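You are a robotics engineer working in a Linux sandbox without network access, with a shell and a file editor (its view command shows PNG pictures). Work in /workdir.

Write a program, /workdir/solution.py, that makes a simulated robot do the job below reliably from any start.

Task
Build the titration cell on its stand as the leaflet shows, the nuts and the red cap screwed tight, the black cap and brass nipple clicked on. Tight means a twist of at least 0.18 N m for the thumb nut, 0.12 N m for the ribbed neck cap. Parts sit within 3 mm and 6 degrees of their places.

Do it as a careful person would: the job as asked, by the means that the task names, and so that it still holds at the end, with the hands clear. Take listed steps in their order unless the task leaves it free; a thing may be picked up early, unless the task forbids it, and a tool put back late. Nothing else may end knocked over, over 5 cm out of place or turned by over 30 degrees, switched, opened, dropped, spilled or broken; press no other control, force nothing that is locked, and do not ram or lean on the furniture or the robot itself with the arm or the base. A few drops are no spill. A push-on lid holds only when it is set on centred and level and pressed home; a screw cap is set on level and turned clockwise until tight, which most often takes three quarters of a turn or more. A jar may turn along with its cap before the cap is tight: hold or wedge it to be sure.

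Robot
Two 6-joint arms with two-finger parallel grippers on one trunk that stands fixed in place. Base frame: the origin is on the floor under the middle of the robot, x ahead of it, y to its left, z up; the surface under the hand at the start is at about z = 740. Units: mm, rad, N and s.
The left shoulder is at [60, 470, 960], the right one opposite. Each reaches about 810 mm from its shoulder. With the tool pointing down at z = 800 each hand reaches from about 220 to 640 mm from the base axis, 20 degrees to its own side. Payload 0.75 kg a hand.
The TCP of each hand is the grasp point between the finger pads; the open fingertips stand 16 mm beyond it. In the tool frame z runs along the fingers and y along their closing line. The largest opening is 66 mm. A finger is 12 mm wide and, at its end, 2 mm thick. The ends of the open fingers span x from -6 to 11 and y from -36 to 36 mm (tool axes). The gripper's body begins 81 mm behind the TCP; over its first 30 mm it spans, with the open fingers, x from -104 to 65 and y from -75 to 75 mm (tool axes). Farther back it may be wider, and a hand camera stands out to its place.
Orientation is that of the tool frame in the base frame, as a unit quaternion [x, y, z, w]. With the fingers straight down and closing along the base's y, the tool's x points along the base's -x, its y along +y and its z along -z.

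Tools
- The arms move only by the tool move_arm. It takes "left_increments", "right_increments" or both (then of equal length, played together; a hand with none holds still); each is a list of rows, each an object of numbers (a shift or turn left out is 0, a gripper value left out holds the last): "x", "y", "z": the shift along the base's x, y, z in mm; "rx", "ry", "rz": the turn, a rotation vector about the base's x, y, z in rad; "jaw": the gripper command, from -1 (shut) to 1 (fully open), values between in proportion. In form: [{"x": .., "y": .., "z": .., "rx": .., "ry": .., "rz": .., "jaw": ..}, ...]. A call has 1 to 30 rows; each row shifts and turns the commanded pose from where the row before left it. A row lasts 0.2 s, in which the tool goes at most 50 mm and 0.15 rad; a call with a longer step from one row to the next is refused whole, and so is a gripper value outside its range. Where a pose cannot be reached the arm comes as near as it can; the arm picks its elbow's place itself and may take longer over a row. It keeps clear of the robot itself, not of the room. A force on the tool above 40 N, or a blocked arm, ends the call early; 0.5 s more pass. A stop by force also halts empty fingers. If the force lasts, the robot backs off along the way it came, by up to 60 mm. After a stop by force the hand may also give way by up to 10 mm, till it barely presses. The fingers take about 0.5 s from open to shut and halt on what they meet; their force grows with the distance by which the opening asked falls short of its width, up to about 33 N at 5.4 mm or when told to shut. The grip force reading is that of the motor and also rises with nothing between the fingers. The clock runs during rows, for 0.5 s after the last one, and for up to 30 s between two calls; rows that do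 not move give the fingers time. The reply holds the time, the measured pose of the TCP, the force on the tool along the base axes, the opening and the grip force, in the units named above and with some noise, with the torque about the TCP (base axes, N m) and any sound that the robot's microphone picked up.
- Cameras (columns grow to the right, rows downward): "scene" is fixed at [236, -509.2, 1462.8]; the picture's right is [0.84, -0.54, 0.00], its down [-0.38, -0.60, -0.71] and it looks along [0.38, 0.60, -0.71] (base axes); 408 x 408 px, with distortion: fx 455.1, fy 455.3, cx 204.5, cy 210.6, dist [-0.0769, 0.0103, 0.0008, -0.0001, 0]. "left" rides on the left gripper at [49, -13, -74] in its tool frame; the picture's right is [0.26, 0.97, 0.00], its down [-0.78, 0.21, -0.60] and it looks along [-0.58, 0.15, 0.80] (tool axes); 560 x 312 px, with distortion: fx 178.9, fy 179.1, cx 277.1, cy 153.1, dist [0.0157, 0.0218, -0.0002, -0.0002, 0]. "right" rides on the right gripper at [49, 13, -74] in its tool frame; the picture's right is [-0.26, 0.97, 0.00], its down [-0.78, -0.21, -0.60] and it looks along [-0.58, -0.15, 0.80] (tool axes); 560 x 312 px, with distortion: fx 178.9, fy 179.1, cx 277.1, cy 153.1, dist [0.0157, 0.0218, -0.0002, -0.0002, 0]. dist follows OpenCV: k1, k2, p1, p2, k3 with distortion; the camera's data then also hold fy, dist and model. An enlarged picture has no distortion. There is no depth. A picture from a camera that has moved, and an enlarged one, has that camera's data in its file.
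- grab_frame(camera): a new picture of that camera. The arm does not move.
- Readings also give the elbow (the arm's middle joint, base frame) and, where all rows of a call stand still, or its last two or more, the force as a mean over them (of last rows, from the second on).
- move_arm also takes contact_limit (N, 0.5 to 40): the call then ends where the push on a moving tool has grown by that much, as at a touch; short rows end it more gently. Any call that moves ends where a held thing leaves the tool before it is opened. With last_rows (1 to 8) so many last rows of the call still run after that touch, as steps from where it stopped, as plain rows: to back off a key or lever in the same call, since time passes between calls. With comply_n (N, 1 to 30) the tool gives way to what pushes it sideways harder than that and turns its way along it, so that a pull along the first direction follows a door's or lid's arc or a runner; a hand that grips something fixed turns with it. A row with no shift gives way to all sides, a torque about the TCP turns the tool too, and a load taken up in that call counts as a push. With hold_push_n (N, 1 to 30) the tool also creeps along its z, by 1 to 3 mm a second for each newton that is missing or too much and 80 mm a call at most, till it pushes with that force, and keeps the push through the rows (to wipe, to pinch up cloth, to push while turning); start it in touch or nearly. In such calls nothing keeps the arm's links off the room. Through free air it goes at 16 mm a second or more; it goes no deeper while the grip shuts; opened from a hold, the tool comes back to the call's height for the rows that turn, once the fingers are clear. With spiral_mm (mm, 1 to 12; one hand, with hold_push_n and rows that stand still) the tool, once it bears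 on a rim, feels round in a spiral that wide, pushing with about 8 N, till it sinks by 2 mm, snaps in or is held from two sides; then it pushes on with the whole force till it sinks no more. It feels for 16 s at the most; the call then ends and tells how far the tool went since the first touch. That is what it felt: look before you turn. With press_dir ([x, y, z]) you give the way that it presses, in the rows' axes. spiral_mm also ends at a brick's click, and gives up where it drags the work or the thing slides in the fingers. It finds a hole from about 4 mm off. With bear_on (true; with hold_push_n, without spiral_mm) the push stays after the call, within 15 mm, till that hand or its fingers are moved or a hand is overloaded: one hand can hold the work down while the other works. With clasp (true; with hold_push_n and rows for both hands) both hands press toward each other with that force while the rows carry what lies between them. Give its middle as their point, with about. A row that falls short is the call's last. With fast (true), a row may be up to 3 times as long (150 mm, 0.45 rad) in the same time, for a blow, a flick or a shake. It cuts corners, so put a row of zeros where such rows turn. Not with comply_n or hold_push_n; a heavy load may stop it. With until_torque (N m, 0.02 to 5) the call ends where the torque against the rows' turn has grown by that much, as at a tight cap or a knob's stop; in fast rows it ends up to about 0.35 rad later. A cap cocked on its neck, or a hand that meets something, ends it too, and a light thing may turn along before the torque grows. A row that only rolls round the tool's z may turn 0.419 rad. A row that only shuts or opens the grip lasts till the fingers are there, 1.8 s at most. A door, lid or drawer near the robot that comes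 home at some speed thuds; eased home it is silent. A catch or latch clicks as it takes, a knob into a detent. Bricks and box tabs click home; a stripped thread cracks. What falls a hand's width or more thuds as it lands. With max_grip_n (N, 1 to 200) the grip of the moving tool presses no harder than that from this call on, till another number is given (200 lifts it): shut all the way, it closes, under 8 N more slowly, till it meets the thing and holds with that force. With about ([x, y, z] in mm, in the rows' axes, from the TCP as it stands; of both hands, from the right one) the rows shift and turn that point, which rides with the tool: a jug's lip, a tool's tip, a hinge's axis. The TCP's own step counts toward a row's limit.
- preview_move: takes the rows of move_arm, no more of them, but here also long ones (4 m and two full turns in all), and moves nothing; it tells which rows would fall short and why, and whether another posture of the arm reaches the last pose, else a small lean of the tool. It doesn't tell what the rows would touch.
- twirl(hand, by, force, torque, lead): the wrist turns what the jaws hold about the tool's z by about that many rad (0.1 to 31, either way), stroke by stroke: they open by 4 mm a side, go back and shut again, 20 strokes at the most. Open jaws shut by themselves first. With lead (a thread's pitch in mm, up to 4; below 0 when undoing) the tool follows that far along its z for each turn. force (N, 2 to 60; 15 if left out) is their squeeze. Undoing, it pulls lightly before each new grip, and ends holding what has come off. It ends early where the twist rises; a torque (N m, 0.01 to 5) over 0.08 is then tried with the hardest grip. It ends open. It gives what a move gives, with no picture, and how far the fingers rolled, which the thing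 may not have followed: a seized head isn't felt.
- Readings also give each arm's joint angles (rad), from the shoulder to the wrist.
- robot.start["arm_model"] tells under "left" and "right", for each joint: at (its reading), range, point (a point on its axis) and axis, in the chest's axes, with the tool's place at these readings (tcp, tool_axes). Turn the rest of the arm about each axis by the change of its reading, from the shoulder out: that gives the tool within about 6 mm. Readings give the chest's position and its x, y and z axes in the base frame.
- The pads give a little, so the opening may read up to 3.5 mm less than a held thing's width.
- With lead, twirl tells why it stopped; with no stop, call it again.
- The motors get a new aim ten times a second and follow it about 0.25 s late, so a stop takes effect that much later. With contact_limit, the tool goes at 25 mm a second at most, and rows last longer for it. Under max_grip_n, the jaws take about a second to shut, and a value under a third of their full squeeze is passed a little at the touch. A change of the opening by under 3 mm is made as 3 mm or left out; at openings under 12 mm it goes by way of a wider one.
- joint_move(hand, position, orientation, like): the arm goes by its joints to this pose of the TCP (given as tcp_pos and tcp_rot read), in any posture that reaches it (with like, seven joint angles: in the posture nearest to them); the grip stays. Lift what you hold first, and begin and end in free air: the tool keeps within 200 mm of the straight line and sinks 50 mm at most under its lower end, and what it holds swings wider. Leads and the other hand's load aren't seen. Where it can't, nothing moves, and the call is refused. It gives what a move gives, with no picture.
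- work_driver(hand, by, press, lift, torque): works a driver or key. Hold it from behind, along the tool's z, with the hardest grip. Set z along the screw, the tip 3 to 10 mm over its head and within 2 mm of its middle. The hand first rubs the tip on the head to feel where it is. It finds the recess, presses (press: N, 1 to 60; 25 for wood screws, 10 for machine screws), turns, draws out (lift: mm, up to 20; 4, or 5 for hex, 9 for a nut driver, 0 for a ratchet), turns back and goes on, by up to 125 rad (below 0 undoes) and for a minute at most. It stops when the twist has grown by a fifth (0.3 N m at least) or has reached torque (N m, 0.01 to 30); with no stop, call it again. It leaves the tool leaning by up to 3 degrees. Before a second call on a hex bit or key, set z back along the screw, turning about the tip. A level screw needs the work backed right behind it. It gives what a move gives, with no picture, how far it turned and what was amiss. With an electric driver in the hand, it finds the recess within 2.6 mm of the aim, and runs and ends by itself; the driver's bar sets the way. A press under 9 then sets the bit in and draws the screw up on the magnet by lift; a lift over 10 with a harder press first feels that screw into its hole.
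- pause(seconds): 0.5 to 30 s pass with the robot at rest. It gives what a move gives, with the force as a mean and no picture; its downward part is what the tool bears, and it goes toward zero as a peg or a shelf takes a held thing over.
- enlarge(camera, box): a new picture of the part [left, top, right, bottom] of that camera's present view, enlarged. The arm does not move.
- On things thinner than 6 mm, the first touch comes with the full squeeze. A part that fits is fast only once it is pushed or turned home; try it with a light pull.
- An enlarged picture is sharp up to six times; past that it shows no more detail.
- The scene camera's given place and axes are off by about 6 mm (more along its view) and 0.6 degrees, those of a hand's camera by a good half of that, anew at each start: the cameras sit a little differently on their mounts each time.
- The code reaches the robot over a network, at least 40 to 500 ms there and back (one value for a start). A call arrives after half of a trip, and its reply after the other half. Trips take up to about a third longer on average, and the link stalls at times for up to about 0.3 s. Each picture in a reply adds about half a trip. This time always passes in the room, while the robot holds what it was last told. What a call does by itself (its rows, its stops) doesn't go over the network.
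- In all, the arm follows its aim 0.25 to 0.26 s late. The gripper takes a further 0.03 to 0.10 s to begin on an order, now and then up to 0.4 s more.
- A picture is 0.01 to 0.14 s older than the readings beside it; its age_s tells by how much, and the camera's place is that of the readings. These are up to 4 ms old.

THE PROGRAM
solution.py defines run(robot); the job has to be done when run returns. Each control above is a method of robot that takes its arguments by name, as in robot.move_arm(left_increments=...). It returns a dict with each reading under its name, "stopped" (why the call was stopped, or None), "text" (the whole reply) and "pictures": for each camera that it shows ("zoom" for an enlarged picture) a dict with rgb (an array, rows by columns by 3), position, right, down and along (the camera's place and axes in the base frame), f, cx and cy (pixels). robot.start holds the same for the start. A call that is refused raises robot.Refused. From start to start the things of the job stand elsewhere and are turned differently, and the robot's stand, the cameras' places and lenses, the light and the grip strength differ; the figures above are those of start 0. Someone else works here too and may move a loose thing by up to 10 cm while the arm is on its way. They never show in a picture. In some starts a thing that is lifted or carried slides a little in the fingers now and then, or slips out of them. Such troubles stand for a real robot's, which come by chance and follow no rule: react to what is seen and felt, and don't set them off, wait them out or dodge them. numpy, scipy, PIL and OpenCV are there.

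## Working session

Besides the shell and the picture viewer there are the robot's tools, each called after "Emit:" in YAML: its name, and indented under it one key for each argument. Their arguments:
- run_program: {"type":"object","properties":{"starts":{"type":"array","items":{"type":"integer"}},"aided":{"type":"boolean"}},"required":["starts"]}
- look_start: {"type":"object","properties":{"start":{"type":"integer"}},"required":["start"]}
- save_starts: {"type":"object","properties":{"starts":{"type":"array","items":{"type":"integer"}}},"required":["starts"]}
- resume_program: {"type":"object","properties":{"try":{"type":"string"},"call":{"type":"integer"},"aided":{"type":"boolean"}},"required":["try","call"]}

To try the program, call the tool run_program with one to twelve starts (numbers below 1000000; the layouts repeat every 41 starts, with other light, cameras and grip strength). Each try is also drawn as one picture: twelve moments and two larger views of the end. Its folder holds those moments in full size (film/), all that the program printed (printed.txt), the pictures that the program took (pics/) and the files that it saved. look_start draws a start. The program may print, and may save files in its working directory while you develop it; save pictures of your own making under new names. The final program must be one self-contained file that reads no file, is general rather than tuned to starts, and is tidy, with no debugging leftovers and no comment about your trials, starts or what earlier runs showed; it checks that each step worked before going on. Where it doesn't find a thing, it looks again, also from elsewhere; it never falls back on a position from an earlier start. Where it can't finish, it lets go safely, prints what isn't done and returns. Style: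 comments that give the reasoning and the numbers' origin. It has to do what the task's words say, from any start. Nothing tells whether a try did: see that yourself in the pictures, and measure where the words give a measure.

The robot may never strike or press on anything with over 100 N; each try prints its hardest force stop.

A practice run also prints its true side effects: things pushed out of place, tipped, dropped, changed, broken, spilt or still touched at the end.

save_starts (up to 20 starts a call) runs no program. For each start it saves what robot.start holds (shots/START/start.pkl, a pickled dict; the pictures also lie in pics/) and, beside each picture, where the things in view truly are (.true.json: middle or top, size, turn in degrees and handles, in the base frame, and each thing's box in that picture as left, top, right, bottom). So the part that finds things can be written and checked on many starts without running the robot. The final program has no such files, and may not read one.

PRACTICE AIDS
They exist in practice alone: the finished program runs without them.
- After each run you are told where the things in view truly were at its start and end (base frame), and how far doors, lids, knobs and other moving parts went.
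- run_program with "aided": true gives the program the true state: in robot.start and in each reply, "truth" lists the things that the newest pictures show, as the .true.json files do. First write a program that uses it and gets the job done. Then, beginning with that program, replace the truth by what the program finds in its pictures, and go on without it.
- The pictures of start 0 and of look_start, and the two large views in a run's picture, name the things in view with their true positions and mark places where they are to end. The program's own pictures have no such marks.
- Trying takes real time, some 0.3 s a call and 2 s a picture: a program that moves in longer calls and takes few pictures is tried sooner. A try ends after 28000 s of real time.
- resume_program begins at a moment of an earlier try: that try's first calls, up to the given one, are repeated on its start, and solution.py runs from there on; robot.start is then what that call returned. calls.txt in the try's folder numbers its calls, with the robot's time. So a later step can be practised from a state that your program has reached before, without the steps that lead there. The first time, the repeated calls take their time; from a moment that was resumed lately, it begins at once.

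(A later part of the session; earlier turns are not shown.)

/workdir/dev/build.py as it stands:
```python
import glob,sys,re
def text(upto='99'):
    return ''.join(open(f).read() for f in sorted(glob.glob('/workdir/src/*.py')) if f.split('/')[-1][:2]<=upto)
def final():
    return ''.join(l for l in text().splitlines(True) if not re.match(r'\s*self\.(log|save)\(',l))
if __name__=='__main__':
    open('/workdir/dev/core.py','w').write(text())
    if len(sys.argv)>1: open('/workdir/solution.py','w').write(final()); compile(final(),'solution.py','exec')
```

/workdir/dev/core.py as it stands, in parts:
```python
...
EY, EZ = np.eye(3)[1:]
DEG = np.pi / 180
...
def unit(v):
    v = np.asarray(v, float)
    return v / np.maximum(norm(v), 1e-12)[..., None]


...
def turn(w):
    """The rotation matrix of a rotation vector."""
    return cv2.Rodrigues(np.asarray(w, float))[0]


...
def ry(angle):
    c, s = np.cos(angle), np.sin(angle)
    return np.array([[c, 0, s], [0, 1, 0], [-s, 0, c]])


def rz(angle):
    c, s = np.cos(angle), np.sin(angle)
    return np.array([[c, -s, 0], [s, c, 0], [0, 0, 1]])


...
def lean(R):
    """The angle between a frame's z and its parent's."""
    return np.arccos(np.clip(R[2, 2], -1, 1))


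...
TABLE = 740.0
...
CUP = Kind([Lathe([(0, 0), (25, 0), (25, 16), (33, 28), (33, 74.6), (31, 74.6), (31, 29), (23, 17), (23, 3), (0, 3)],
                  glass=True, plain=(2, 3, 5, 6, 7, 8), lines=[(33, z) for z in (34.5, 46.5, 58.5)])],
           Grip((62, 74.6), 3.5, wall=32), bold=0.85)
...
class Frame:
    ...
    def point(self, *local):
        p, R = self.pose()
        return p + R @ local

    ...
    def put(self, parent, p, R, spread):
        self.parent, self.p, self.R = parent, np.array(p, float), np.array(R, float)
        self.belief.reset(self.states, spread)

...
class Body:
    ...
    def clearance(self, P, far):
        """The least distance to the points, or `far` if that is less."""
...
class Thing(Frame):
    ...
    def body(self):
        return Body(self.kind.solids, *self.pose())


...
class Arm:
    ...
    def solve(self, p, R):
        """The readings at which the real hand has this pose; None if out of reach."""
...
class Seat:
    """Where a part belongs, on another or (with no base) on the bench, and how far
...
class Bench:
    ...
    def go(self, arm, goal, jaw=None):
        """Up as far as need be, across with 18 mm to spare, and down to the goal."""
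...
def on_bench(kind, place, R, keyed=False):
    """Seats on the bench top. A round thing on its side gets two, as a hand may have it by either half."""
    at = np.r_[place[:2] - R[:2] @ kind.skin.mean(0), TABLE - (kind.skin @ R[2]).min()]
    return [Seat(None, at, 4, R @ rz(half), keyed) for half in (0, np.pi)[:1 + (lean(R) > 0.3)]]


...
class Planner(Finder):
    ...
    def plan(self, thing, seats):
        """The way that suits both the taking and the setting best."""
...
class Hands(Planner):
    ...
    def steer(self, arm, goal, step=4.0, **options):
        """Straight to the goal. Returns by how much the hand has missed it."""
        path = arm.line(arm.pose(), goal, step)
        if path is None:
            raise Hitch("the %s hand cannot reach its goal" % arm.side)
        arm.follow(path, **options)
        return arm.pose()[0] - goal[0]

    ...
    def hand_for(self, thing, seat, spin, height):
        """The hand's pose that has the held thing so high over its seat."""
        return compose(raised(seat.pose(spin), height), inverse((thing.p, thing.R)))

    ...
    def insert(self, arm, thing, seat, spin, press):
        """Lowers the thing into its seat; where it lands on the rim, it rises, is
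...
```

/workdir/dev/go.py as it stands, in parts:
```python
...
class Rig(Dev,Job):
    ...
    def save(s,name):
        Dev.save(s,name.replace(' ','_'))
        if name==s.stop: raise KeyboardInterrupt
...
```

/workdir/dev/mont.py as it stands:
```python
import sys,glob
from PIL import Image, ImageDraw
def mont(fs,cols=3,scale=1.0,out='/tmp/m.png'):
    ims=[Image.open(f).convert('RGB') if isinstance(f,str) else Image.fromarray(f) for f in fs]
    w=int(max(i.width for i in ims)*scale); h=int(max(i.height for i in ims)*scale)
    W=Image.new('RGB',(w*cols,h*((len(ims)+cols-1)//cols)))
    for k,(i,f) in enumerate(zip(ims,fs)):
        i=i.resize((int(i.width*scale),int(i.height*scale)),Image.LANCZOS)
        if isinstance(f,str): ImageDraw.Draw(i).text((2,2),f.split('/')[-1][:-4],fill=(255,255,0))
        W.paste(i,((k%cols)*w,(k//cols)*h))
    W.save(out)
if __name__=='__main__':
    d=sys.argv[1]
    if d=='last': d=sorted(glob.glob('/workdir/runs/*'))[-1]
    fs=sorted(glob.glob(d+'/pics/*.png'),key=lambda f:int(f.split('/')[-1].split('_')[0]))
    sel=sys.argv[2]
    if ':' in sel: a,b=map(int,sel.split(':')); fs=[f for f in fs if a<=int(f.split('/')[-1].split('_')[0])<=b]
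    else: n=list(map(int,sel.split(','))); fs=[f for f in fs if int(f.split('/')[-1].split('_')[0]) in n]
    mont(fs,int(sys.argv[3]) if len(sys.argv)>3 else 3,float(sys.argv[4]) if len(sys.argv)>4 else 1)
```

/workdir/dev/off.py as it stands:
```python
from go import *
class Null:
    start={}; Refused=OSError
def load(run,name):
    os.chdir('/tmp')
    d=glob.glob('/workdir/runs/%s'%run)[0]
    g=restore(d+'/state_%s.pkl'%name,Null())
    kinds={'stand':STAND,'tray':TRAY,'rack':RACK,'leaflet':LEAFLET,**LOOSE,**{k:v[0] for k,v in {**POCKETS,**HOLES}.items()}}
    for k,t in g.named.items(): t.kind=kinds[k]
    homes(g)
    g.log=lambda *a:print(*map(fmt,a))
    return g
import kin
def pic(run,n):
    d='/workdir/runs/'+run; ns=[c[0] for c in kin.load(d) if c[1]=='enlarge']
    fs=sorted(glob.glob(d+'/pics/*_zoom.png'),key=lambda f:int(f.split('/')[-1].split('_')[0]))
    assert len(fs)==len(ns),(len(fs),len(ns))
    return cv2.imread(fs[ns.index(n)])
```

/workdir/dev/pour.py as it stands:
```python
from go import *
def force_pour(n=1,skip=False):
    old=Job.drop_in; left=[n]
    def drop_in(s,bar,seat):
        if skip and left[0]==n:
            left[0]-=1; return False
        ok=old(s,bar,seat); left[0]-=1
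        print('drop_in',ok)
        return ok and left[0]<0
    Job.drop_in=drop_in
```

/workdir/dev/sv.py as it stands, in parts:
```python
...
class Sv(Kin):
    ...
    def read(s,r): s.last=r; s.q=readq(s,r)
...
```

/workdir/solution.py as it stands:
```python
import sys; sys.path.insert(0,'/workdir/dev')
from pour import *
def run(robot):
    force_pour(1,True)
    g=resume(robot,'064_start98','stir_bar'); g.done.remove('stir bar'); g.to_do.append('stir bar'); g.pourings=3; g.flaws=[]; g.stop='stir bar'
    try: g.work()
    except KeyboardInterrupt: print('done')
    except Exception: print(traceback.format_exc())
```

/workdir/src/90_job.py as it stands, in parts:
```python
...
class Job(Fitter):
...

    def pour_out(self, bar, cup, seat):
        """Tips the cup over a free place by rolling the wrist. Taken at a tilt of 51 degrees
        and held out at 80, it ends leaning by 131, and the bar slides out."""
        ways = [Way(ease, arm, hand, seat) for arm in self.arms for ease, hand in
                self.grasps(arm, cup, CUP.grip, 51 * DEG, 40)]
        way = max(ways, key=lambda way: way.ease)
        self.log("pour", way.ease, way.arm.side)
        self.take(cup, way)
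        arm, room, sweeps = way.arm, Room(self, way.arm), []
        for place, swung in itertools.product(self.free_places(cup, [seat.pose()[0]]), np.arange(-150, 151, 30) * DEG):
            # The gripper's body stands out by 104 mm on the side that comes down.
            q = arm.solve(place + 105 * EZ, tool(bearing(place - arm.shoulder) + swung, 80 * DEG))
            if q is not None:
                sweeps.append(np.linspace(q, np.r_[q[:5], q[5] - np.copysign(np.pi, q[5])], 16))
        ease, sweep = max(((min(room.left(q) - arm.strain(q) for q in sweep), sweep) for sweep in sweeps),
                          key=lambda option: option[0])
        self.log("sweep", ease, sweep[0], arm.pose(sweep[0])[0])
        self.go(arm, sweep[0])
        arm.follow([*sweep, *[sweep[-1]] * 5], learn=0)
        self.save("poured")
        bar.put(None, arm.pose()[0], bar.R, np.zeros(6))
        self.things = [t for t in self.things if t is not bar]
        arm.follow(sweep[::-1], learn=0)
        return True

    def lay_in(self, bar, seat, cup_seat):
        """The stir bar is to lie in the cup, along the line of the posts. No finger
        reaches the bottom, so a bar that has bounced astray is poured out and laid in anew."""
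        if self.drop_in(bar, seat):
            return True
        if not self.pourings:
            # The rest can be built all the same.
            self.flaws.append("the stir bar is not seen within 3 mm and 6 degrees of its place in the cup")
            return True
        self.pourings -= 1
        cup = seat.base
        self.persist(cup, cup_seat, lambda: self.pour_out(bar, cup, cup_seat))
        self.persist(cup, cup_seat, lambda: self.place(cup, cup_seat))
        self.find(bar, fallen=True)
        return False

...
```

Emit:
resume_program:
  try: "runs/064_start98"
  call: 268

```text
start 98: the program ran to its end; ended at 565 s after 45 calls; force stops 0; side effects: none; picture: runs/066_start98/film.png
truly, at the start (base frame, mm): cell stand middle [492.0, 90.0, 813.0], turned -107.0 degrees; cell cup middle [641.0, 249.0, 777.0], turned -97.0 degrees; cell gasket middle [445.0, 234.0, 745.0], turned -92.0 degrees; cell head middle [442.0, 372.0, 754.0], turned -120.0 degrees; spacer middle [543.0, -54.0, 784.0], turned -89.0 degrees; spacer middle [544.0, -109.0, 784.0], turned -89.0 degrees; small stir bar middle [545.0, -164.0, 756.0], turned -89.0 degrees; joint sleeve middle [488.0, -56.0, 754.0], turned -89.0 degrees; joint sleeve middle [489.0, -111.0, 754.0], turned -89.0 degrees; joint sleeve middle [490.0, -166.0, 754.0], turned -89.0 degrees; septum plug middle [492.0, -221.0, 751.0], turned -89.0 degrees; generator electrode middle [665.0, -141.0, 806.0], turned -99.0 degrees; indicator electrode middle [649.0, -240.0, 810.0], turned -99.0 degrees; gas inlet middle [672.0, -92.0, 807.0], turned -99.0 degrees; bead tube middle [657.0, -190.0, 848.0], turned -99.0 degrees; vent stopper middle [547.0, -219.0, 754.0],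 turned -89.0 degrees
truly, at the end (base frame, mm): cell stand middle [374.0, 68.0, 813.0], turned -103.0 degrees; cell cup middle [374.0, 69.0, 817.0], turned -124.0 degrees; cell gasket middle [445.0, 234.0, 745.0], turned -92.0 degrees; cell head middle [442.0, 372.0, 754.0], turned -120.0 degrees; spacer middle [387.0, 122.0, 820.0], turned -41.0 degrees; spacer middle [362.0, 14.0, 820.0], turned -68.0 degrees; small stir bar middle [476.0, -162.0, 754.0], turned -5.0 degrees; joint sleeve middle [487.0, -56.0, 754.0], turned -89.0 degrees; joint sleeve middle [489.0, -111.0, 754.0], turned -89.0 degrees; joint sleeve middle [490.0, -166.0, 754.0], turned -87.0 degrees; septum plug middle [491.0, -220.0, 751.0], turned -89.0 degrees; generator electrode middle [665.0, -141.0, 806.0], turned -99.0 degrees; indicator electrode middle [649.0, -240.0, 810.0], turned -99.0 degrees; gas inlet middle [672.0, -92.0, 807.0], turned -99.0 degrees; bead tube middle [657.0, -190.0, 848.0], turned -99.0 degrees; vent stopper middle [546.0, -219.0, 754.0], turned -89.0 degrees
Traceback (most recent call last):
  File "solution.py", line 6, in run
    try: g.work()
         ~~~~~~^^
  File "/workdir/dev/go.py", line 18, in work
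    s.fit_part(*step); s.done.append(step[1]); s.save(step[1])
    ~~~~~~~~~~^^^^^^^
  File "/workdir/dev/core.py", line 2249, in fit_part
    self.persist(thing, seat, lambda: do(thing, seat, *more))
    ~~~~~~~~~~~~^^^^^^^^^^^^^^^^^^^^^^^^^^^^^^^^^^^^^^^^^^^^^
  File "/workdir/dev/core.py", line 2075, in persist
    if step():
       ~~~~^^
  File "/workdir/dev/core.py", line 2249, in <lambda>
    self.persist(thing, seat, lambda: do(thing, seat, *more))
                                      ~~^^^^^^^^^^^^^^^^^^^^
  File "/workdir/dev/core.py", line 2176, in lay_in
    if self.drop_in(bar, seat):
       ~~~~~~~~~~~~^^^^^^^^^^^
  File "/workdir/dev/pour.py", line 7, in drop_in
    ok=old(s,bar,seat); left[0]-=1
  File "/workdir/dev/core.py", line 2195, in drop_in
    way = self.fetch(bar, [Seat(cup, seat.at + drop * EZ - R[:, 2] * bar.kind.top / 2, seat.entry + 4 - drop, R,
  File "/workdir/dev/core.py", line 1840, in fetch
    raise Trouble("no hand can bring the %s to its place" % thing.name)
core.Trouble: no hand can bring the stir bar to its place
```

```bash
cd /workdir; grep -v "lower\|sink" runs/066_start98/log.txt | cut -c1-170 | head -70
```

```text
268 pour 5.18 right
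272.1 right cup 0.78 [228] d [ 0.1 -0.4 -0.4] [-0. -0. -0.] 0.11s
274.2 right cup 0.78 [389] d [ 0.  -0.3  0.1] [-0.  0.  0.] 0.22s
280 grasped cup 4.40 3.50 [-0.5  0.7  1.4] [-4.3 -4.8  2.2]
281 lifted 4.40 [ 0.1  0.7 -4.6]
281 sweep 19.13 [ 0.6  0.9  1.6  1.   1.7 -2.5] [ 290. -120.  850.]
285 TEXT heard: thud
286 SAVED poured call 286
288 plan cup (11, 'right', 51)
293.3 left stand 0.60 [403] d [-0.   0.8  0.1] [0.  0.  0.1] 0.21s
293.4 left cup 0.69 [391] d [ 1.2 -1.7  0.4] [ 4.2  1.7 -0. ] 0.12s
294.5 right stand 0.63 [129] d [ 0.3  0.4 -0. ] [-0. -0.  0.] 0.14s
294.6 right cup 0.66 [434] d [-0.4  0.5  0.3] [ 0.1 -0.1 -0.3] 0.10s
294 SAVED cup_over call 294
305.7 left cup 0.70 0.59 [311 388] d [-0.5 -0.1 -0.6] [-0.4  0.3 -0. ] 0.26s
306.8 right cup 0.77 0.69 [163  64] d [0.1 0.8 0.3] [ 0.1 -0.1  0. ] 0.25s
306 SEATED cup [-0.3 -0.7 -0.1] 0.34
306 find stir bar 0.00 None
309.9 right stir bar 0.58 [22] d [0.7 1.6 0.1] [ 0.  -0.   0.1] 0.04s
309.10 right stir bar 0.26 [27] d [-2.2  3.7  0.1] [ 0.  -0.  -0.1] 0.02s
309.11 right stir bar 0.48 [25] d [ 3.1 -0.   0. ] [ 0. -0.  0.] 0.02s
309   blob stir bar 0.12 0 False 0.21 [276.2  24.1 744.5] 90.00
309.12 right stir bar 0.34 [37] d [-0.1  2.4 -0.1] [0. 0. 0.] 0.02s
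309.13 right stir bar 0.41 [39] d [1.  1.6 0.1] [-0.   0.   0.2] 0.02s
309.14 right stir bar 0.52 [31] d [ 4.7 -1.   0.3] [-0.   0.1  0.1] 0.02s
309   blob stir bar 0.12 0 False 0.45 [ 503.4 -217.9  754.5] 90.00
309.15 right stir bar 0.71 [38] d [-1.1 -1.5 -0.3] [0.  0.  0.2] 0.02s
309.16 right stir bar 0.65 [37] d [-0.6 -1.  -0.1] [-0.   0.   0.2] 0.02s
309.17 right stir bar 0.66 [42] d [-0.6 -1.7 -0.2] [-0.   0.  -0.5] 0.02s
309   blob stir bar 0.11 0 False 0.68 [ 475.5 -149.6  754.5] 90.00
311.18 right stir bar 0.71 [81] d [-0.7 -0.3  0.3] [ 0.2 -0.   0.3] 0.08s
311.19 right stir bar 0.71 [81] d [-0.3 -0.2  0.4] [ 0.2 -0.   1.4] 0.03s
311.20 right stir bar 0.71 [81] d [-0.3 -0.2  0.4] [ 0.1 -0.   1.4] 0.03s
311.21 right stir bar 0.39 [80] d [ 0.8 -0.  -0. ] [-0.  -0.   0.5] 0.03s
311   blob stir bar 0.12 0 False 0.71 [ 474.7 -149.9  754.5] 90.00
311 find stir bar 0.71 [ 474.7 -149.9  754.5]
313.22 right stir bar 0.70 [78] d [-0.2 -0.3  0.1] [ 0.3 -0.   0.2] 0.15s
313 AGAIN stir bar
313 plan stir bar
```

View /workdir/runs/066_start98/film.png

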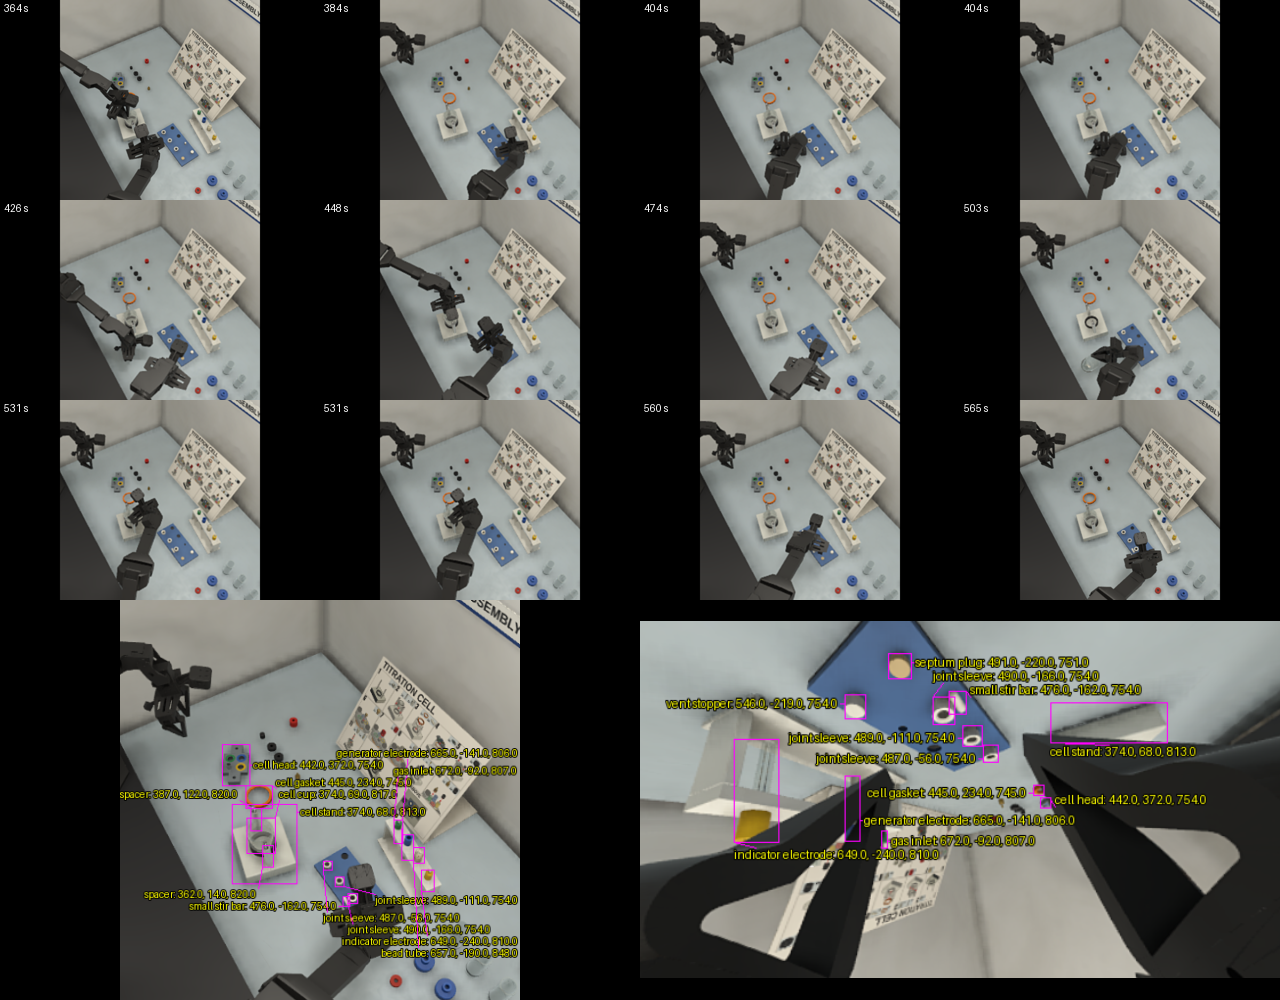

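```bash
cd /workdir; python3 - <<'EOF'
import re
s=open('src/90_job.py').read()
a=s.index('    def pour_out('); b=s.index('    def lay_in(')
s=s[:a]+'''    def pour_out(self, bar, cup):
        """Lays the cup on its side just over the bench, its mouth toward a clear stretch,
        and tips it on until the bar rolls out."""
        bodies, runs = [t.body() for t in self.things], []
        for x, y, heading in itertools.product(range(300, 520, 30), range(-260, 480, 40), np.arange(-90, 91, 15) * DEG):
            run = [x, y, TABLE + 5] + np.outer(np.arange(0, 200, 20), rz(heading)[:, 0])
            # The bench begins at x = 250; beyond y = -330 stand things that are not of the job.
            room = min(run[:, 0].min() - 250, run[:, 1].min() + 330, 520 - run[:, 1].max(), 70)
            runs.append((min(body.clearance(run, room) for body in bodies), run[0], rz(heading) @ ry(108 * DEG)))
        for least in (60, 45, 30):
            way = self.plan(cup, [Seat(None, seat.at + 8 * EZ, 4, seat.R, True) for room, place, R in runs
                                  if least <= room for seat in on_bench(CUP, place, R)])
            self.log("pour", least, way.ease, way.arm and (way.arm.side, way.seat.at, way.seat.R[:, 2], lean(-way.hand[1]) / DEG))
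            if way.ease > -2:
                break
        self.take(cup, way)
        tipped = self.hand_for(cup, way.seat, 0, 4)
        level = tipped[0] + 15 * EZ, turn(0.6 * unit(np.cross(way.seat.R[:, 2], EZ))) @ tipped[1]
        self.go(way.arm, way.arm.solve(*level))
        self.steer(way.arm, tipped, 1.5)
        self.save("poured")
        bar.put(None, cup.point(0, 0, 120), bar.R, np.zeros(6))
        self.things = [t for t in self.things if t is not bar]
        self.steer(way.arm, level)
        return True

'''+s[b:]
s=s.replace('self.pour_out(bar, cup, cup_seat)','self.pour_out(bar, cup)')
open('src/90_job.py','w').write(s)
EOF
python3 dev/build.py; cat > /tmp/t.py <<'EOF'
import sys; sys.path.insert(0,'/workdir/dev')
from off import *
from multiprocessing import Pool
def f(d):
    g=load(d,'stir_bar'); out=[d]; t=time.process_time()
    g.log=lambda *a: out.extend(a)
    def take(*a): raise KeyboardInterrupt
    g.take=take
    try: g.pour_out(g.named['stir bar'],g.named['cup'])
    except KeyboardInterrupt: pass
    return ' '.join(map(fmt,out+[time.process_time()-t]))
for l in Pool(8).map(f,[os.path.basename(d) for d in sorted(glob.glob('/workdir/runs/06[34]_*'))][::2]): print(l)
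EOF
time python3 /tmp/t.py
```

```text
063_start60 pour 60 -0.06 ('left', array([471.4, 372.2, 802.4]), array([ 0.2, -0.9, -0.3]), np.float64(51.00176076139645)) 2.55
063_start83 pour 60 -25.00 None pour 45 2.61 ('left', array([493.3, 191.1, 802.4]), array([ 0.5,  0.8, -0.3]), np.float64(50.987367734432205)) 6.17
063_start89 pour 60 -4.26 ('left', array([510. , -53.3, 802.4]), array([ 0. ,  1. , -0.3]), np.float64(50.989493036535784)) pour 45 3.79 ('left', array([301.1, 356.7, 802.4]), array([ 0.8, -0.5, -0.3]), np.float64(50.989493036535784)) 8.17
063_start93 pour 60 -5.14 ('left', array([501.4, -92.2, 802.4]), array([ 0.2,  0.9, -0.3]), np.float64(51.02949195985753)) pour 45 -2.56 ('right', array([501.4,  92.2, 802.4]), array([ 0.2, -0.9, -0.3]), np.float64(50.963078616807614)) pour 30 3.71 ('left', array([266.7, 460. , 802.4]), array([ 1. ,  0. , -0.3]), np.float64(51.02949195985753)) 11.95
063_start95 pour 60 -25.00 None pour 45 3.64 ('right', array([ 300. , -213.3,  802.4]), array([ 0. ,  1. , -0.3]), np.float64(51.0143438379166)) 4.54
064_start100 pour 60 2.29 ('left', array([501.4, -52.2, 802.4]), array([ 0.2,  0.9, -0.3]), np.float64(51.004525941039155)) 4.24
064_start135 pour 60 -25.00 None pour 45 3.22 ('right', array([ 300. , -293.3,  802.4]), array([ 0. ,  1. , -0.3]), np.float64(50.98775104960947)) 10.70
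064_start86 pour 60 2.62 ('left', array([330. , 493.3, 802.4]), array([ 0. , -1. , -0.3]), np.float64(51.006447513833976)) 3.63
064_start88 pour 60 2.46 ('left', array([463.3,  31.1, 802.4]), array([ 0.5,  0.8, -0.3]), np.float64(50.998055139184714)) 6.23
064_start92 pour 60 -25.00 None pour 45 3.59 ('left', array([267.8, 308.6, 802.4]), array([ 0.9, -0.2, -0.3]), np.float64(51.028804799878394)) 5.00
064_start98 pour 60 3.45 ('right', array([ 321.4, -292.2,  802.4]), array([ 0.2,  0.9, -0.3]), np.float64(50.96495406597035)) 3.09
real	0m39.453s
user	1m7.514s
sys	0m0.391s
```

```bash
cd /workdir; sed -i 's/force_pour(1,True)/force_pour(3,True)/' solution.py; sed -i 's/        self.save("poured")/        self.log("poured", cup.point(0, 0, 75), cup.pose()[1][:, 2], way.arm.force)/' src/90_job.py; python3 dev/build.py
```

```text
(no output)
```

Emit:
resume_program:
  try: "runs/064_start98"
  call: 268

```text
start 98: the program ran to its end; ended at 594 s after 61 calls; force stops 0; side effects: none; picture: runs/067_start98/film.png
truly, at the start (base frame, mm): cell stand middle [492.0, 90.0, 813.0], turned -107.0 degrees; cell cup middle [641.0, 249.0, 777.0], turned -97.0 degrees; cell gasket middle [445.0, 234.0, 745.0], turned -92.0 degrees; cell head middle [442.0, 372.0, 754.0], turned -120.0 degrees; spacer middle [543.0, -54.0, 784.0], turned -89.0 degrees; spacer middle [544.0, -109.0, 784.0], turned -89.0 degrees; small stir bar middle [545.0, -164.0, 756.0], turned -89.0 degrees; joint sleeve middle [488.0, -56.0, 754.0], turned -89.0 degrees; joint sleeve middle [489.0, -111.0, 754.0], turned -89.0 degrees; joint sleeve middle [490.0, -166.0, 754.0], turned -89.0 degrees; septum plug middle [492.0, -221.0, 751.0], turned -89.0 degrees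; generator electrode middle [665.0, -141.0, 806.0], turned -99.0 degrees; indicator electrode middle [649.0, -240.0, 810.0], turned -99.0 degrees; gas inlet middle [672.0, -92.0, 807.0], turned -99.0 degrees; bead tube middle [657.0, -190.0, 848.0], turned -99.0 degrees; vent stopper middle [547.0, -219.0, 754.0], turned -89.0 degrees
truly, at the end (base frame, mm): cell stand middle [374.0, 68.0, 813.0], turned -103.0 degrees; cell cup middle [374.0, 69.0, 817.0], turned -120.0 degrees; cell gasket middle [445.0, 234.0, 745.0], turned -92.0 degrees; cell head middle [442.0, 372.0, 754.0], turned -120.0 degrees; spacer middle [387.0, 122.0, 820.0], turned -41.0 degrees; spacer middle [362.0, 14.0, 820.0], turned -68.0 degrees; small stir bar middle [368.0, 84.0, 788.0], turned 112.0 degrees; joint sleeve middle [487.0, -56.0, 754.0], turned -89.0 degrees; joint sleeve middle [489.0, -111.0, 754.0], turned -89.0 degrees; joint sleeve middle [490.0, -166.0, 754.0], turned -89.0 degrees; septum plug middle [491.0, -220.0, 751.0], turned -89.0 degrees; generator electrode middle [665.0, -141.0, 806.0], turned -99.0 degrees; indicator electrode middle [649.0, -240.0, 810.0], turned -99.0 degrees; gas inlet middle [672.0, -92.0, 807.0], turned -99.0 degrees; bead tube middle [657.0, -190.0, 848.0], turned -99.0 degrees; vent stopper middle [546.0, -219.0, 754.0], turned -89.0 degrees
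Traceback (most recent call last):
  File "solution.py", line 6, in run
    try: g.work()
         ~~~~~~^^
  File "/workdir/dev/go.py", line 18, in work
    s.fit_part(*step); s.done.append(step[1]); s.save(step[1])
    ~~~~~~~~~~^^^^^^^
  File "/workdir/dev/core.py", line 2250, in fit_part
    self.persist(thing, seat, lambda: do(thing, seat, *more))
    ~~~~~~~~~~~~^^^^^^^^^^^^^^^^^^^^^^^^^^^^^^^^^^^^^^^^^^^^^
  File "/workdir/dev/core.py", line 2075, in persist
    if step():
       ~~~~^^
  File "/workdir/dev/core.py", line 2250, in <lambda>
    self.persist(thing, seat, lambda: do(thing, seat, *more))
                                      ~~^^^^^^^^^^^^^^^^^^^^
  File "/workdir/dev/core.py", line 2177, in lay_in
    if self.drop_in(bar, seat):
       ~~~~~~~~~~~~^^^^^^^^^^^
  File "/workdir/dev/pour.py", line 7, in drop_in
    ok=old(s,bar,seat); left[0]-=1
  File "/workdir/dev/core.py", line 2196, in drop_in
    way = self.fetch(bar, [Seat(cup, seat.at + drop * EZ - R[:, 2] * bar.kind.top / 2, seat.entry + 4 - drop, R,
  File "/workdir/dev/core.py", line 1840, in fetch
    raise Trouble("no hand can bring the %s to its place" % thing.name)
core.Trouble: no hand can bring the stir bar to its place
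```

```bash
cd /workdir; grep "pour\|find \|TEXT\|SEATED\|LOST\|plan" runs/067_start98/log.txt | cut -c1-170 | head -70
```

```text
268 pour 60 3.45 ('right', array([ 321.4, -292.2,  802.4]), array([ 0.2,  0.9, -0.3]), np.float64(50.96495406597035))
287 poured [ 340.6 -222.9  782.4] [ 0.2  0.9 -0.3] [-3.9 -5.4  0.6]
288 plan cup (11, 'right', 51)
308 SEATED cup [-0.8 -0.1 -0.5] 0.15
308 find stir bar 0.00 None
315 find stir bar 0.20 [ 484.8 -153.   754.5]
319 find stir bar 0.26 [ 458.3 -133.7  744.5]
323 find stir bar 0.24 [ 473.  -162.2  754.5]
327 find stir bar 0.41 [ 646.8 -240.7  751.5]
329 find stir bar 0.46 [ 699.4 -151.9  751.5]
329 plan stir bar
```

```bash
cd /workdir; sed -i 's/ry(108 \* DEG)/ry(120 * DEG)/; s/seat.at + 8 \* EZ, 4, seat.R, True/seat.at + 36 * EZ, 4, seat.R, True/; s/turn(0.6 \* unit(np.cross(way.seat.R/turn(0.8 * unit(np.cross(way.seat.R/' src/90_job.py; python3 dev/build.py; python3 /tmp/t.py | cut -c1-200
```

```text
063_start60 pour 60 -25.00 None pour 45 2.11 ('left', array([502.1,  70.7, 841.9]), array([ 0.2,  0.8, -0.5]), np.float64(51.04718667972636)) 8.45
063_start83 pour 60 -25.00 None pour 45 2.59 ('left', array([494.8, 233.7, 841.9]), array([ 0.4,  0.8, -0.5]), np.float64(50.987367734432205)) 6.59
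063_start89 pour 60 -25.00 None pour 45 2.85 ('left', array([292.1, 489.3, 841.9]), array([ 0.2, -0.8, -0.5]), np.float64(50.989493036535784)) 8.88
063_start93 pour 60 -4.22 ('left', array([502.1, -89.3, 841.9]), array([ 0.2,  0.8, -0.5]), np.float64(50.98566603348913)) pour 45 -3.29 ('right', array([502.1,  89.3, 841.9]), array([ 0.2, -0.8, -0.5
063_start95 pour 60 -25.00 None pour 45 3.56 ('right', array([ 300. , -250.3,  841.9]), array([ 0. ,  0.9, -0.5]), np.float64(51.0143438379166)) 4.69
064_start100 pour 60 1.93 ('left', array([510. , -10.3, 841.9]), array([ 0. ,  0.9, -0.5]), np.float64(51.004525941039155)) 4.41
064_start135 pour 60 -25.00 None pour 45 3.19 ('right', array([ 300. , -290.3,  841.9]), array([ 0. ,  0.9, -0.5]), np.float64(50.98775104960947)) 11.19
064_start86 pour 60 2.60 ('left', array([330. , 490.3, 841.9]), array([ 0. , -0.9, -0.5]), np.float64(51.006447513833976)) 3.76
064_start88 pour 60 2.38 ('left', array([464.8,  33.7, 841.9]), array([ 0.4,  0.8, -0.5]), np.float64(50.998055139184714)) 6.44
064_start92 pour 60 -25.00 None pour 45 3.27 ('left', array([269.7, 260. , 841.9]), array([ 0.9,  0. , -0.5]), np.float64(51.028804799878394)) 5.19
064_start98 pour 60 2.63 ('left', array([330. , 450.3, 841.9]), array([ 0. , -0.9, -0.5]), np.float64(51.014651750713924)) 3.52
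```

Emit:
resume_program:
  try: "runs/064_start98"
  call: 268

```text
start 98: the program ran to its end; ended at 820 s after 163 calls; force stops 0; side effects: none; picture: runs/068_start98/film.png
truly, at the start (base frame, mm): cell stand middle [492.0, 90.0, 813.0], turned -107.0 degrees; cell cup middle [641.0, 249.0, 777.0], turned -97.0 degrees; cell gasket middle [445.0, 234.0, 745.0], turned -92.0 degrees; cell head middle [442.0, 372.0, 754.0], turned -120.0 degrees; spacer middle [543.0, -54.0, 784.0], turned -89.0 degrees; spacer middle [544.0, -109.0, 784.0], turned -89.0 degrees; small stir bar middle [545.0, -164.0, 756.0], turned -89.0 degrees; joint sleeve middle [488.0, -56.0, 754.0], turned -89.0 degrees; joint sleeve middle [489.0, -111.0, 754.0], turned -89.0 degrees; joint sleeve middle [490.0, -166.0, 754.0], turned -89.0 degrees; septum plug middle [492.0, -221.0, 751.0], turned -89.0 degrees; generator electrode middle [665.0, -141.0, 806.0], turned -99.0 degrees; indicator electrode middle [649.0, -240.0, 810.0], turned -99.0 degrees; gas inlet middle [672.0, -92.0, 807.0], turned -99.0 degrees; bead tube middle [657.0, -190.0, 848.0], turned -99.0 degrees; vent stopper middle [547.0, -219.0, 754.0], turned -89.0 degrees
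truly, at the end (base frame, mm): cell stand middle [374.0, 68.0, 813.0], turned -103.0 degrees; cell cup middle [374.0, 68.0, 817.0], turned -138.0 degrees; cell gasket middle [445.0, 234.0, 745.0], turned -92.0 degrees; cell head middle [442.0, 372.0, 754.0], turned -120.0 degrees; spacer middle [387.0, 122.0, 820.0], turned -41.0 degrees; spacer middle [362.0, 14.0, 820.0], turned -68.0 degrees; small stir bar middle [319.0, 283.0, 744.0], turned -144.0 degrees; joint sleeve middle [487.0, -56.0, 754.0], turned -89.0 degrees; joint sleeve middle [489.0, -111.0, 754.0], turned -89.0 degrees; joint sleeve middle [490.0, -166.0, 754.0], turned -89.0 degrees; septum plug middle [491.0, -220.0, 751.0], turned -89.0 degrees; generator electrode middle [665.0, -141.0, 806.0], turned -99.0 degrees; indicator electrode middle [649.0, -240.0, 810.0], turned -99.0 degrees; gas inlet middle [672.0, -92.0, 807.0], turned -99.0 degrees; bead tube middle [657.0, -190.0, 848.0], turned -99.0 degrees; vent stopper middle [546.0, -219.0, 754.0], turned -89.0 degrees
drop_in True
Traceback (most recent call last):
  File "solution.py", line 6, in run
    try: g.work()
         ~~~~~~^^
  File "/workdir/dev/go.py", line 18, in work
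    s.fit_part(*step); s.done.append(step[1]); s.save(step[1])
    ~~~~~~~~~~^^^^^^^
  File "/workdir/dev/core.py", line 2250, in fit_part
    self.persist(thing, seat, lambda: do(thing, seat, *more))
    ~~~~~~~~~~~~^^^^^^^^^^^^^^^^^^^^^^^^^^^^^^^^^^^^^^^^^^^^^
  File "/workdir/dev/core.py", line 2075, in persist
    if step():
       ~~~~^^
  File "/workdir/dev/core.py", line 2250, in <lambda>
    self.persist(thing, seat, lambda: do(thing, seat, *more))
                                      ~~^^^^^^^^^^^^^^^^^^^^
  File "/workdir/dev/core.py", line 2177, in lay_in
    if self.drop_in(bar, seat):
       ~~~~~~~~~~~~^^^^^^^^^^^
  File "/workdir/dev/pour.py", line 7, in drop_in
    ok=old(s,bar,seat); left[0]-=1
  File "/workdir/dev/core.py", line 2196, in drop_in
    way = self.fetch(bar, [Seat(cup, seat.at + drop * EZ - R[:, 2] * bar.kind.top / 2, seat.entry + 4 - drop, R,
  File "/workdir/dev/core.py", line 1840, in fetch
    raise Trouble("no hand can bring the %s to its place" % thing.name)
core.Trouble: no hand can bring the stir bar to its place
```

```bash
cd /workdir; grep "pour\|find \|TEXT\|SEATED\|LOST\|plan" runs/068_start98/log.txt | cut -c1-170 | head -70
```

```text
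268 pour 60 2.63 ('left', array([330. , 450.3, 841.9]), array([ 0. , -0.9, -0.5]), np.float64(51.014651750713924))
286 poured [330.8 385.5 807. ] [ 0.  -0.9 -0.5] [-2.1  3.5  0.2]
287 plan cup (11, 'left', 51)
305 SEATED cup [ 0.2  0.8 -0.4] 0.13
305 find stir bar 0.00 None
312 find stir bar 0.66 [323.1 339.5 744.5]
314 plan stir bar (0, 'left', 91)
324 plan stir bar (9, 'left', 90)
341 SEATED bar [0.3 1.3 7.5] 0.30
341 pour 60 2.63 ('left', array([330. , 450.3, 841.9]), array([ 0. , -0.9, -0.5]), np.float64(51.008990528299606))
359 poured [331.1 385.4 807.9] [ 0.  -0.9 -0.5] [-2.7  3.   0.9]
360 plan cup (11, 'left', 51)
379 SEATED cup [ 0.8  0.2 -0.4] 0.45
379 find stir bar 0.00 None
386 find stir bar 0.31 [393.2 319.5 758.5]
390 find stir bar 0.34 [407.6 337.9 758.5]
394 find stir bar 0.31 [393.2 319.3 758.5]
398 find stir bar 0.29 [560.9 419.4 744.5]
402 find stir bar 0.28 [584.9 227.6 744.5]
406 find stir bar 0.35 [403.1  27.6 784.5]
410 find stir bar 0.29 [659.7 421.4 744.5]
414 find stir bar 0.22 [763.3 287.9 744.5]
419 find stir bar 0.37 [456.8 -40.4 754.5]
423 find stir bar 0.20 [ 496.9 -158.3  754.5]
429 find stir bar 0.31 [637.5 -85.8 751.5]
431 find stir bar 0.49 [ 659.1 -145.1  751.5]
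431 plan stir bar
```

```bash
cd /workdir; awk '$1+0>=379 && $1+0<=390' runs/068_start98/log.txt | grep "blob\|find" | cut -c1-150; cat dev/pv.py; python3 dev/pv.py 068_start98 380:387 3 0.8; grep -n "def blobs" -A48 src/50_vision.py
```

```text
379 find stir bar 0.00 None
384   blob stir bar 0.26 0 False 0.52 [449.2 364.8 758.5] 90.00
384   blob stir bar 0.24 0 False 0.52 [449.2 364.8 758.5] 90.00
384   blob stir bar 0.20 0 False 0.52 [449.2 364.8 758.5] 90.00
384   blob stir bar 0.20 0 False 0.52 [449.2 364.8 758.5] 90.00
384   blob stir bar 0.15 0 False 0.52 [449.2 364.8 758.5] 90.00
384   blob stir bar 0.15 0 False 0.53 [416.3 304.3 758.5] 90.00
384   blob stir bar 0.12 0 False 0.53 [416.3 304.3 758.5] 90.00
384   blob stir bar 0.12 0 False 0.53 [416.3 304.3 758.5] 90.00
384   blob stir bar 0.08 0 False 0.53 [416.3 304.3 758.5] 90.00
384   blob stir bar 0.08 0 False 0.53 [416.3 304.3 758.5] 90.00
386   blob stir bar 0.12 0 False 0.19 [435.8 343.  758.5] 90.00
386   blob stir bar 0.09 0 False 0.31 [393.2 319.5 758.5] 90.00
386   blob stir bar 0.06 0 False 0.31 [393.2 319.5 758.5] 90.00
386   blob stir bar 0.05 0 False 0.31 [393.2 319.5 758.5] 90.00
386   blob stir bar 0.04 0 False 0.31 [393.2 319.5 758.5] 90.00
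386 find stir bar 0.31 [393.2 319.5 758.5]
388   blob stir bar 0.25 0 False 0.49 [311.8 292.3 744.5] 90.00
388   blob stir bar 0.24 0 False 0.49 [311.8 292.3 744.5] 90.00
388   blob stir bar 0.20 0 False 0.52 [417.  328.8 758.5] 90.00
388   blob stir bar 0.20 0 False 0.52 [417.  328.8 758.5] 90.00
388   blob stir bar 0.17 0 False 0.52 [417.  328.8 758.5] 90.00
388   blob stir bar 0.17 0 False 0.52 [417.  328.8 758.5] 90.00
388   blob stir bar 0.17 0 False 0.52 [417.  328.8 758.5] 90.00
388   blob stir bar 0.13 0 False 0.52 [417.  328.8 758.5] 90.00
388   blob stir bar 0.13 0 False 0.52 [417.  328.8 758.5] 90.00
388   blob stir bar 0.11 0 False 0.52 [417.  328.8 758.5] 90.00
390   blob stir bar 0.12 0 False 0.17 [450.1 362.4 758.5] 90.00
390   blob stir bar 0.09 0 False 0.28 [393.  318.5 758.5] 90.00
390   blob stir bar 0.06 0 False 0.28 [393.  318.5 758.5] 90.00
390   blob stir bar 0.05 0 False 0.28 [393.  318.5 758.5] 90.00
390   blob stir bar 0.04 0 False 0.28 [393.  318.5 758.5] 90.00
390   blob stir bar 0.04 0 False 0.28 [393.  318.5 758.5] 90.00
390   blob stir bar 0.03 0 False 0.28 [393.  318.5 758.5] 90.00
390   blob stir bar 0.02 0 False 0.28 [393.  318.5 758.5] 90.00
390 find stir bar 0.34 [407.6 337.9 758.5]
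# montage of a dev run's enlarged pictures by call numbers
import sys; sys.path.insert(0,'/workdir/dev')
import kin,glob,cv2,numpy as np
from mont import mont
d='/workdir/runs/'+sys.argv[1]; ns=[c[0] for c in kin.load(d) if c[1]=='enlarge']
fs=sorted(glob.glob(d+'/pics/*_zoom.png'),key=lambda f:int(f.split('/')[-1].split('_')[0]))[-len(ns):]
sel=sys.argv[2]
want=(lambda n,r=[*map(int,sel.split(':'))] if ':' in sel else None: r[0]<=n<=r[1]) if ':' in sel else (lambda n: str(n) in sel.split(','))
ims=[]
for n,f in zip(ns,fs):
    if want(n):
        im=cv2.imread(f)[...,::-1].copy(); cv2.putText(im,str(n),(4,30),0,1.1,(255,255,0),2); ims.append(im)
mont(ims,int(sys.argv[3]),float(sys.argv[4]))
149:    def blobs(self, colour, radius, blockers, shelves):
150-        """Patches about so wide that have this colour or, with no colour given, any edges:
151-        their strength, their pixel and the height of the top that they lie on. That is the
152-        bench's or a shelf's (a body and a block of it); other blockers are left out."""
153-        if colour is None:
154-            mask = self.edge_maps().max(0).clip(0)
155-        else:
156-            mask = (norm(self.tints()[::2, ::2] - colour) < 0.45 * norm(colour)).astype(np.float32)
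157-        v, u = 2 * np.mgrid[0:mask.shape[0]:2, 0:mask.shape[1]:2]
158-        pixels, floor = np.c_[u.ravel(), v.ravel()], np.full(u.size, TABLE)
159-        for body, block in shelves:
160-            top = body.p[2] + block.middle[2] + block.half[2]
161-            floor[(block.distance(body.local(self.hit(pixels, top))) < 1) & (floor < top)] = top
162-        P = self.hit(pixels, floor + 1.5)
163-        taken = ((P[:, :2] < BENCH[0]) | (P[:, :2] > BENCH[1])).any(1)
164-        for blocker in blockers:
165-            taken |= blocker.hides(self.eye, P)
166-        floor, square = floor.reshape(u.shape), np.ones((3, 3))
167-        taken = cv2.dilate(taken.reshape(u.shape).astype(np.uint8), square) | (
168-            cv2.morphologyEx(floor, cv2.MORPH_GRADIENT, square) > 1)
169-        mask = mask * (1 - cv2.resize(taken, mask.shape[::-1]))
170-        size = radius * self.scale() / 2
171-        inner, outer = (cv2.GaussianBlur(mask, (0, 0), k * size, borderType=cv2.BORDER_CONSTANT) for k in (0.7, 1.6))
172-        strength = inner - outer
173-        tops = np.argwhere((strength == cv2.dilate(strength, np.ones((7, 7)))) & (strength > 0.015))
174-        return [(strength[y, x], 2.0 * np.array([x, y]), floor[y // 2, x // 2]) for y, x in tops]
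175-
176-    def shifts(self, P, T, reach, count):
177-        """The best few shifts (px) of an outline, each with its score."""
178-        maps, half, skip = self.edge_maps(), int(reach / 2) + 1, max(1, len(P) // 250)
179-        P, T = P[::skip], T[::skip]
180-        directions = np.round(bearing(self.across(P, T).T) / np.pi * 12).astype(int) % 12
181-        score = np.zeros((2 * half + 1, 2 * half + 1), np.float32)
182-        for (x, y), d in zip(np.round((self.project(P) - 0.5) / 2).astype(int) - half, directions):
183-            x0, y0 = max(x, 0), max(y, 0)
184-            part = maps[d, y0:max(y + 2 * half + 1, 0), x0:max(x + 2 * half + 1, 0)]
185-            score[y0 - y:y0 - y + part.shape[0], x0 - x:x0 - x + part.shape[1]] += part
186-        best = []
187-        for _ in range(count):
188-            y, x = np.unravel_index(score.argmax(), score.shape)
189-            best.append((score[y, x] / len(P), 2.0 * np.array([x - half, y - half])))
190-            score[max(y - 3, 0):y + 4, max(x - 3, 0):x + 4] = -np.inf
191-        return best
192-
193-
194-class Fit:
195-    """Moves things, as far as what is known allows, onto the edges of one view."""
196-
197-    def __init__(self, view, things, blockers):
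```

View /tmp/m.png

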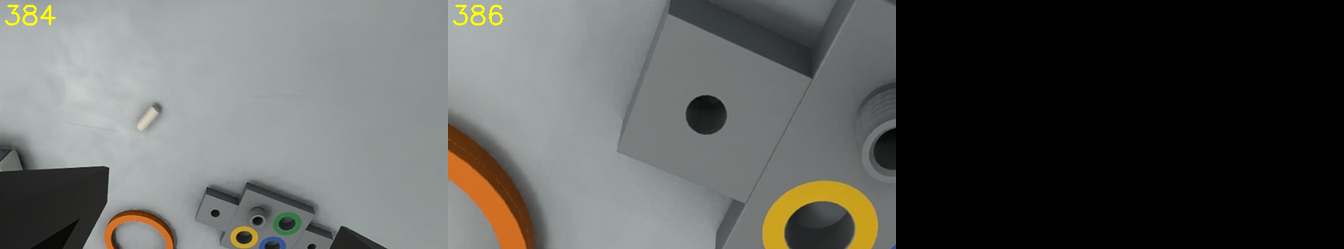

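```bash
cd /workdir; for f in runs/0[456]*/log.txt; do awk -v f=$(dirname $f | sed 's/runs.//') '/SAVED lost/{on=1; s=""} on&&/ find /{n=$0; sub(/^[0-9]+ find /,"",n); match(n,/[0-9]\.[0-9][0-9]/); nm=substr(n,1,RSTART-1); s=s" "substr(n,RSTART,4)} on&&/ plan |FAILED/{if(s!="")print f,nm,s; on=0}' $f; done | cut -c1-150
```

```text
045_start0 head   0.00 0.77
045_start15 head   0.00 0.00 0.00 0.00 0.27 0.00 0.00 0.00 0.00 0.00 0.00 0.00 0.00 0.00 0.00 0.00 0.00 0.00 0.00 0.00 0.00 0.00 0.00 0.00 0.00 0.00 0
046_start44 head   0.00 0.00 0.74
047_start17 gasket   0.00 0.76
047_start17 first sleeve   0.00 0.65
047_start17 first sleeve   0.00 0.67
047_start18 red cap   0.00 0.73
047_start19 black cap   0.00 0.63
047_start47 stir bar   0.00 0.69
052_start45 nipple   0.00 0.73
052_start48 cup   0.00 0.65
052_start49 gasket   0.00 0.77
052_start52 gasket   0.00 0.76
052_start54 head   0.00 0.73
056_start49 gasket   0.00 0.29 0.00 0.33 0.00 0.33 0.00 0.00 0.00 0.25 0.00 0.23 0.00 0.00 0.00 0.00 0.00 0.00 0.00 0.48
057_start49 gasket   0.00 0.31 0.00 0.51
057_start49 gasket   0.00 0.51
057_start49 gasket   0.00 0.51
057_start49 gasket   0.00 0.51
057_start49 gasket   0.00 0.50
057_start49 gasket   0.00 0.51
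057_start49 gasket   0.00 0.51
057_start49 gasket   0.00 0.52
058_start49 gasket   0.00 0.31 0.00 0.51
059_start41 gasket   0.00 0.63
059_start41 head   0.00 0.00 0.00 0.71
059_start48 gasket   0.00 0.20 0.64
059_start48 head   0.00 0.00 0.73
059_start56 head   0.00 0.00 0.00 0.00 0.00 0.00 0.00 0.00 0.00 0.00 0.00 0.00 0.00 0.00 0.00 0.00 0.00 0.00 0.00 0.00 0.00 0.00 0.00 0.00 0.00 0.00 0
059_start59 gasket   0.00 0.63
059_start59 head   0.00 0.00 0.00 0.00 0.20 0.00 0.74
059_start60 first spacer   0.00 0.50
059_start60 first spacer   0.00 0.55
059_start83 gasket   0.00 0.63
059_start83 head   0.00 0.00 0.00 0.71
059_start88 gasket   0.00 0.61
059_start88 head   0.00 0.00 0.00 0.00 0.00 0.00 0.71
063_start89 black cap   0.00 0.62
064_start135 head   0.00 0.71
064_start88 gasket   0.00 0.62
064_start92 gasket   0.00 0.44 0.46
064_start96 nipple   0.00 0.72
064_start98 second nut   0.00 0.66
```

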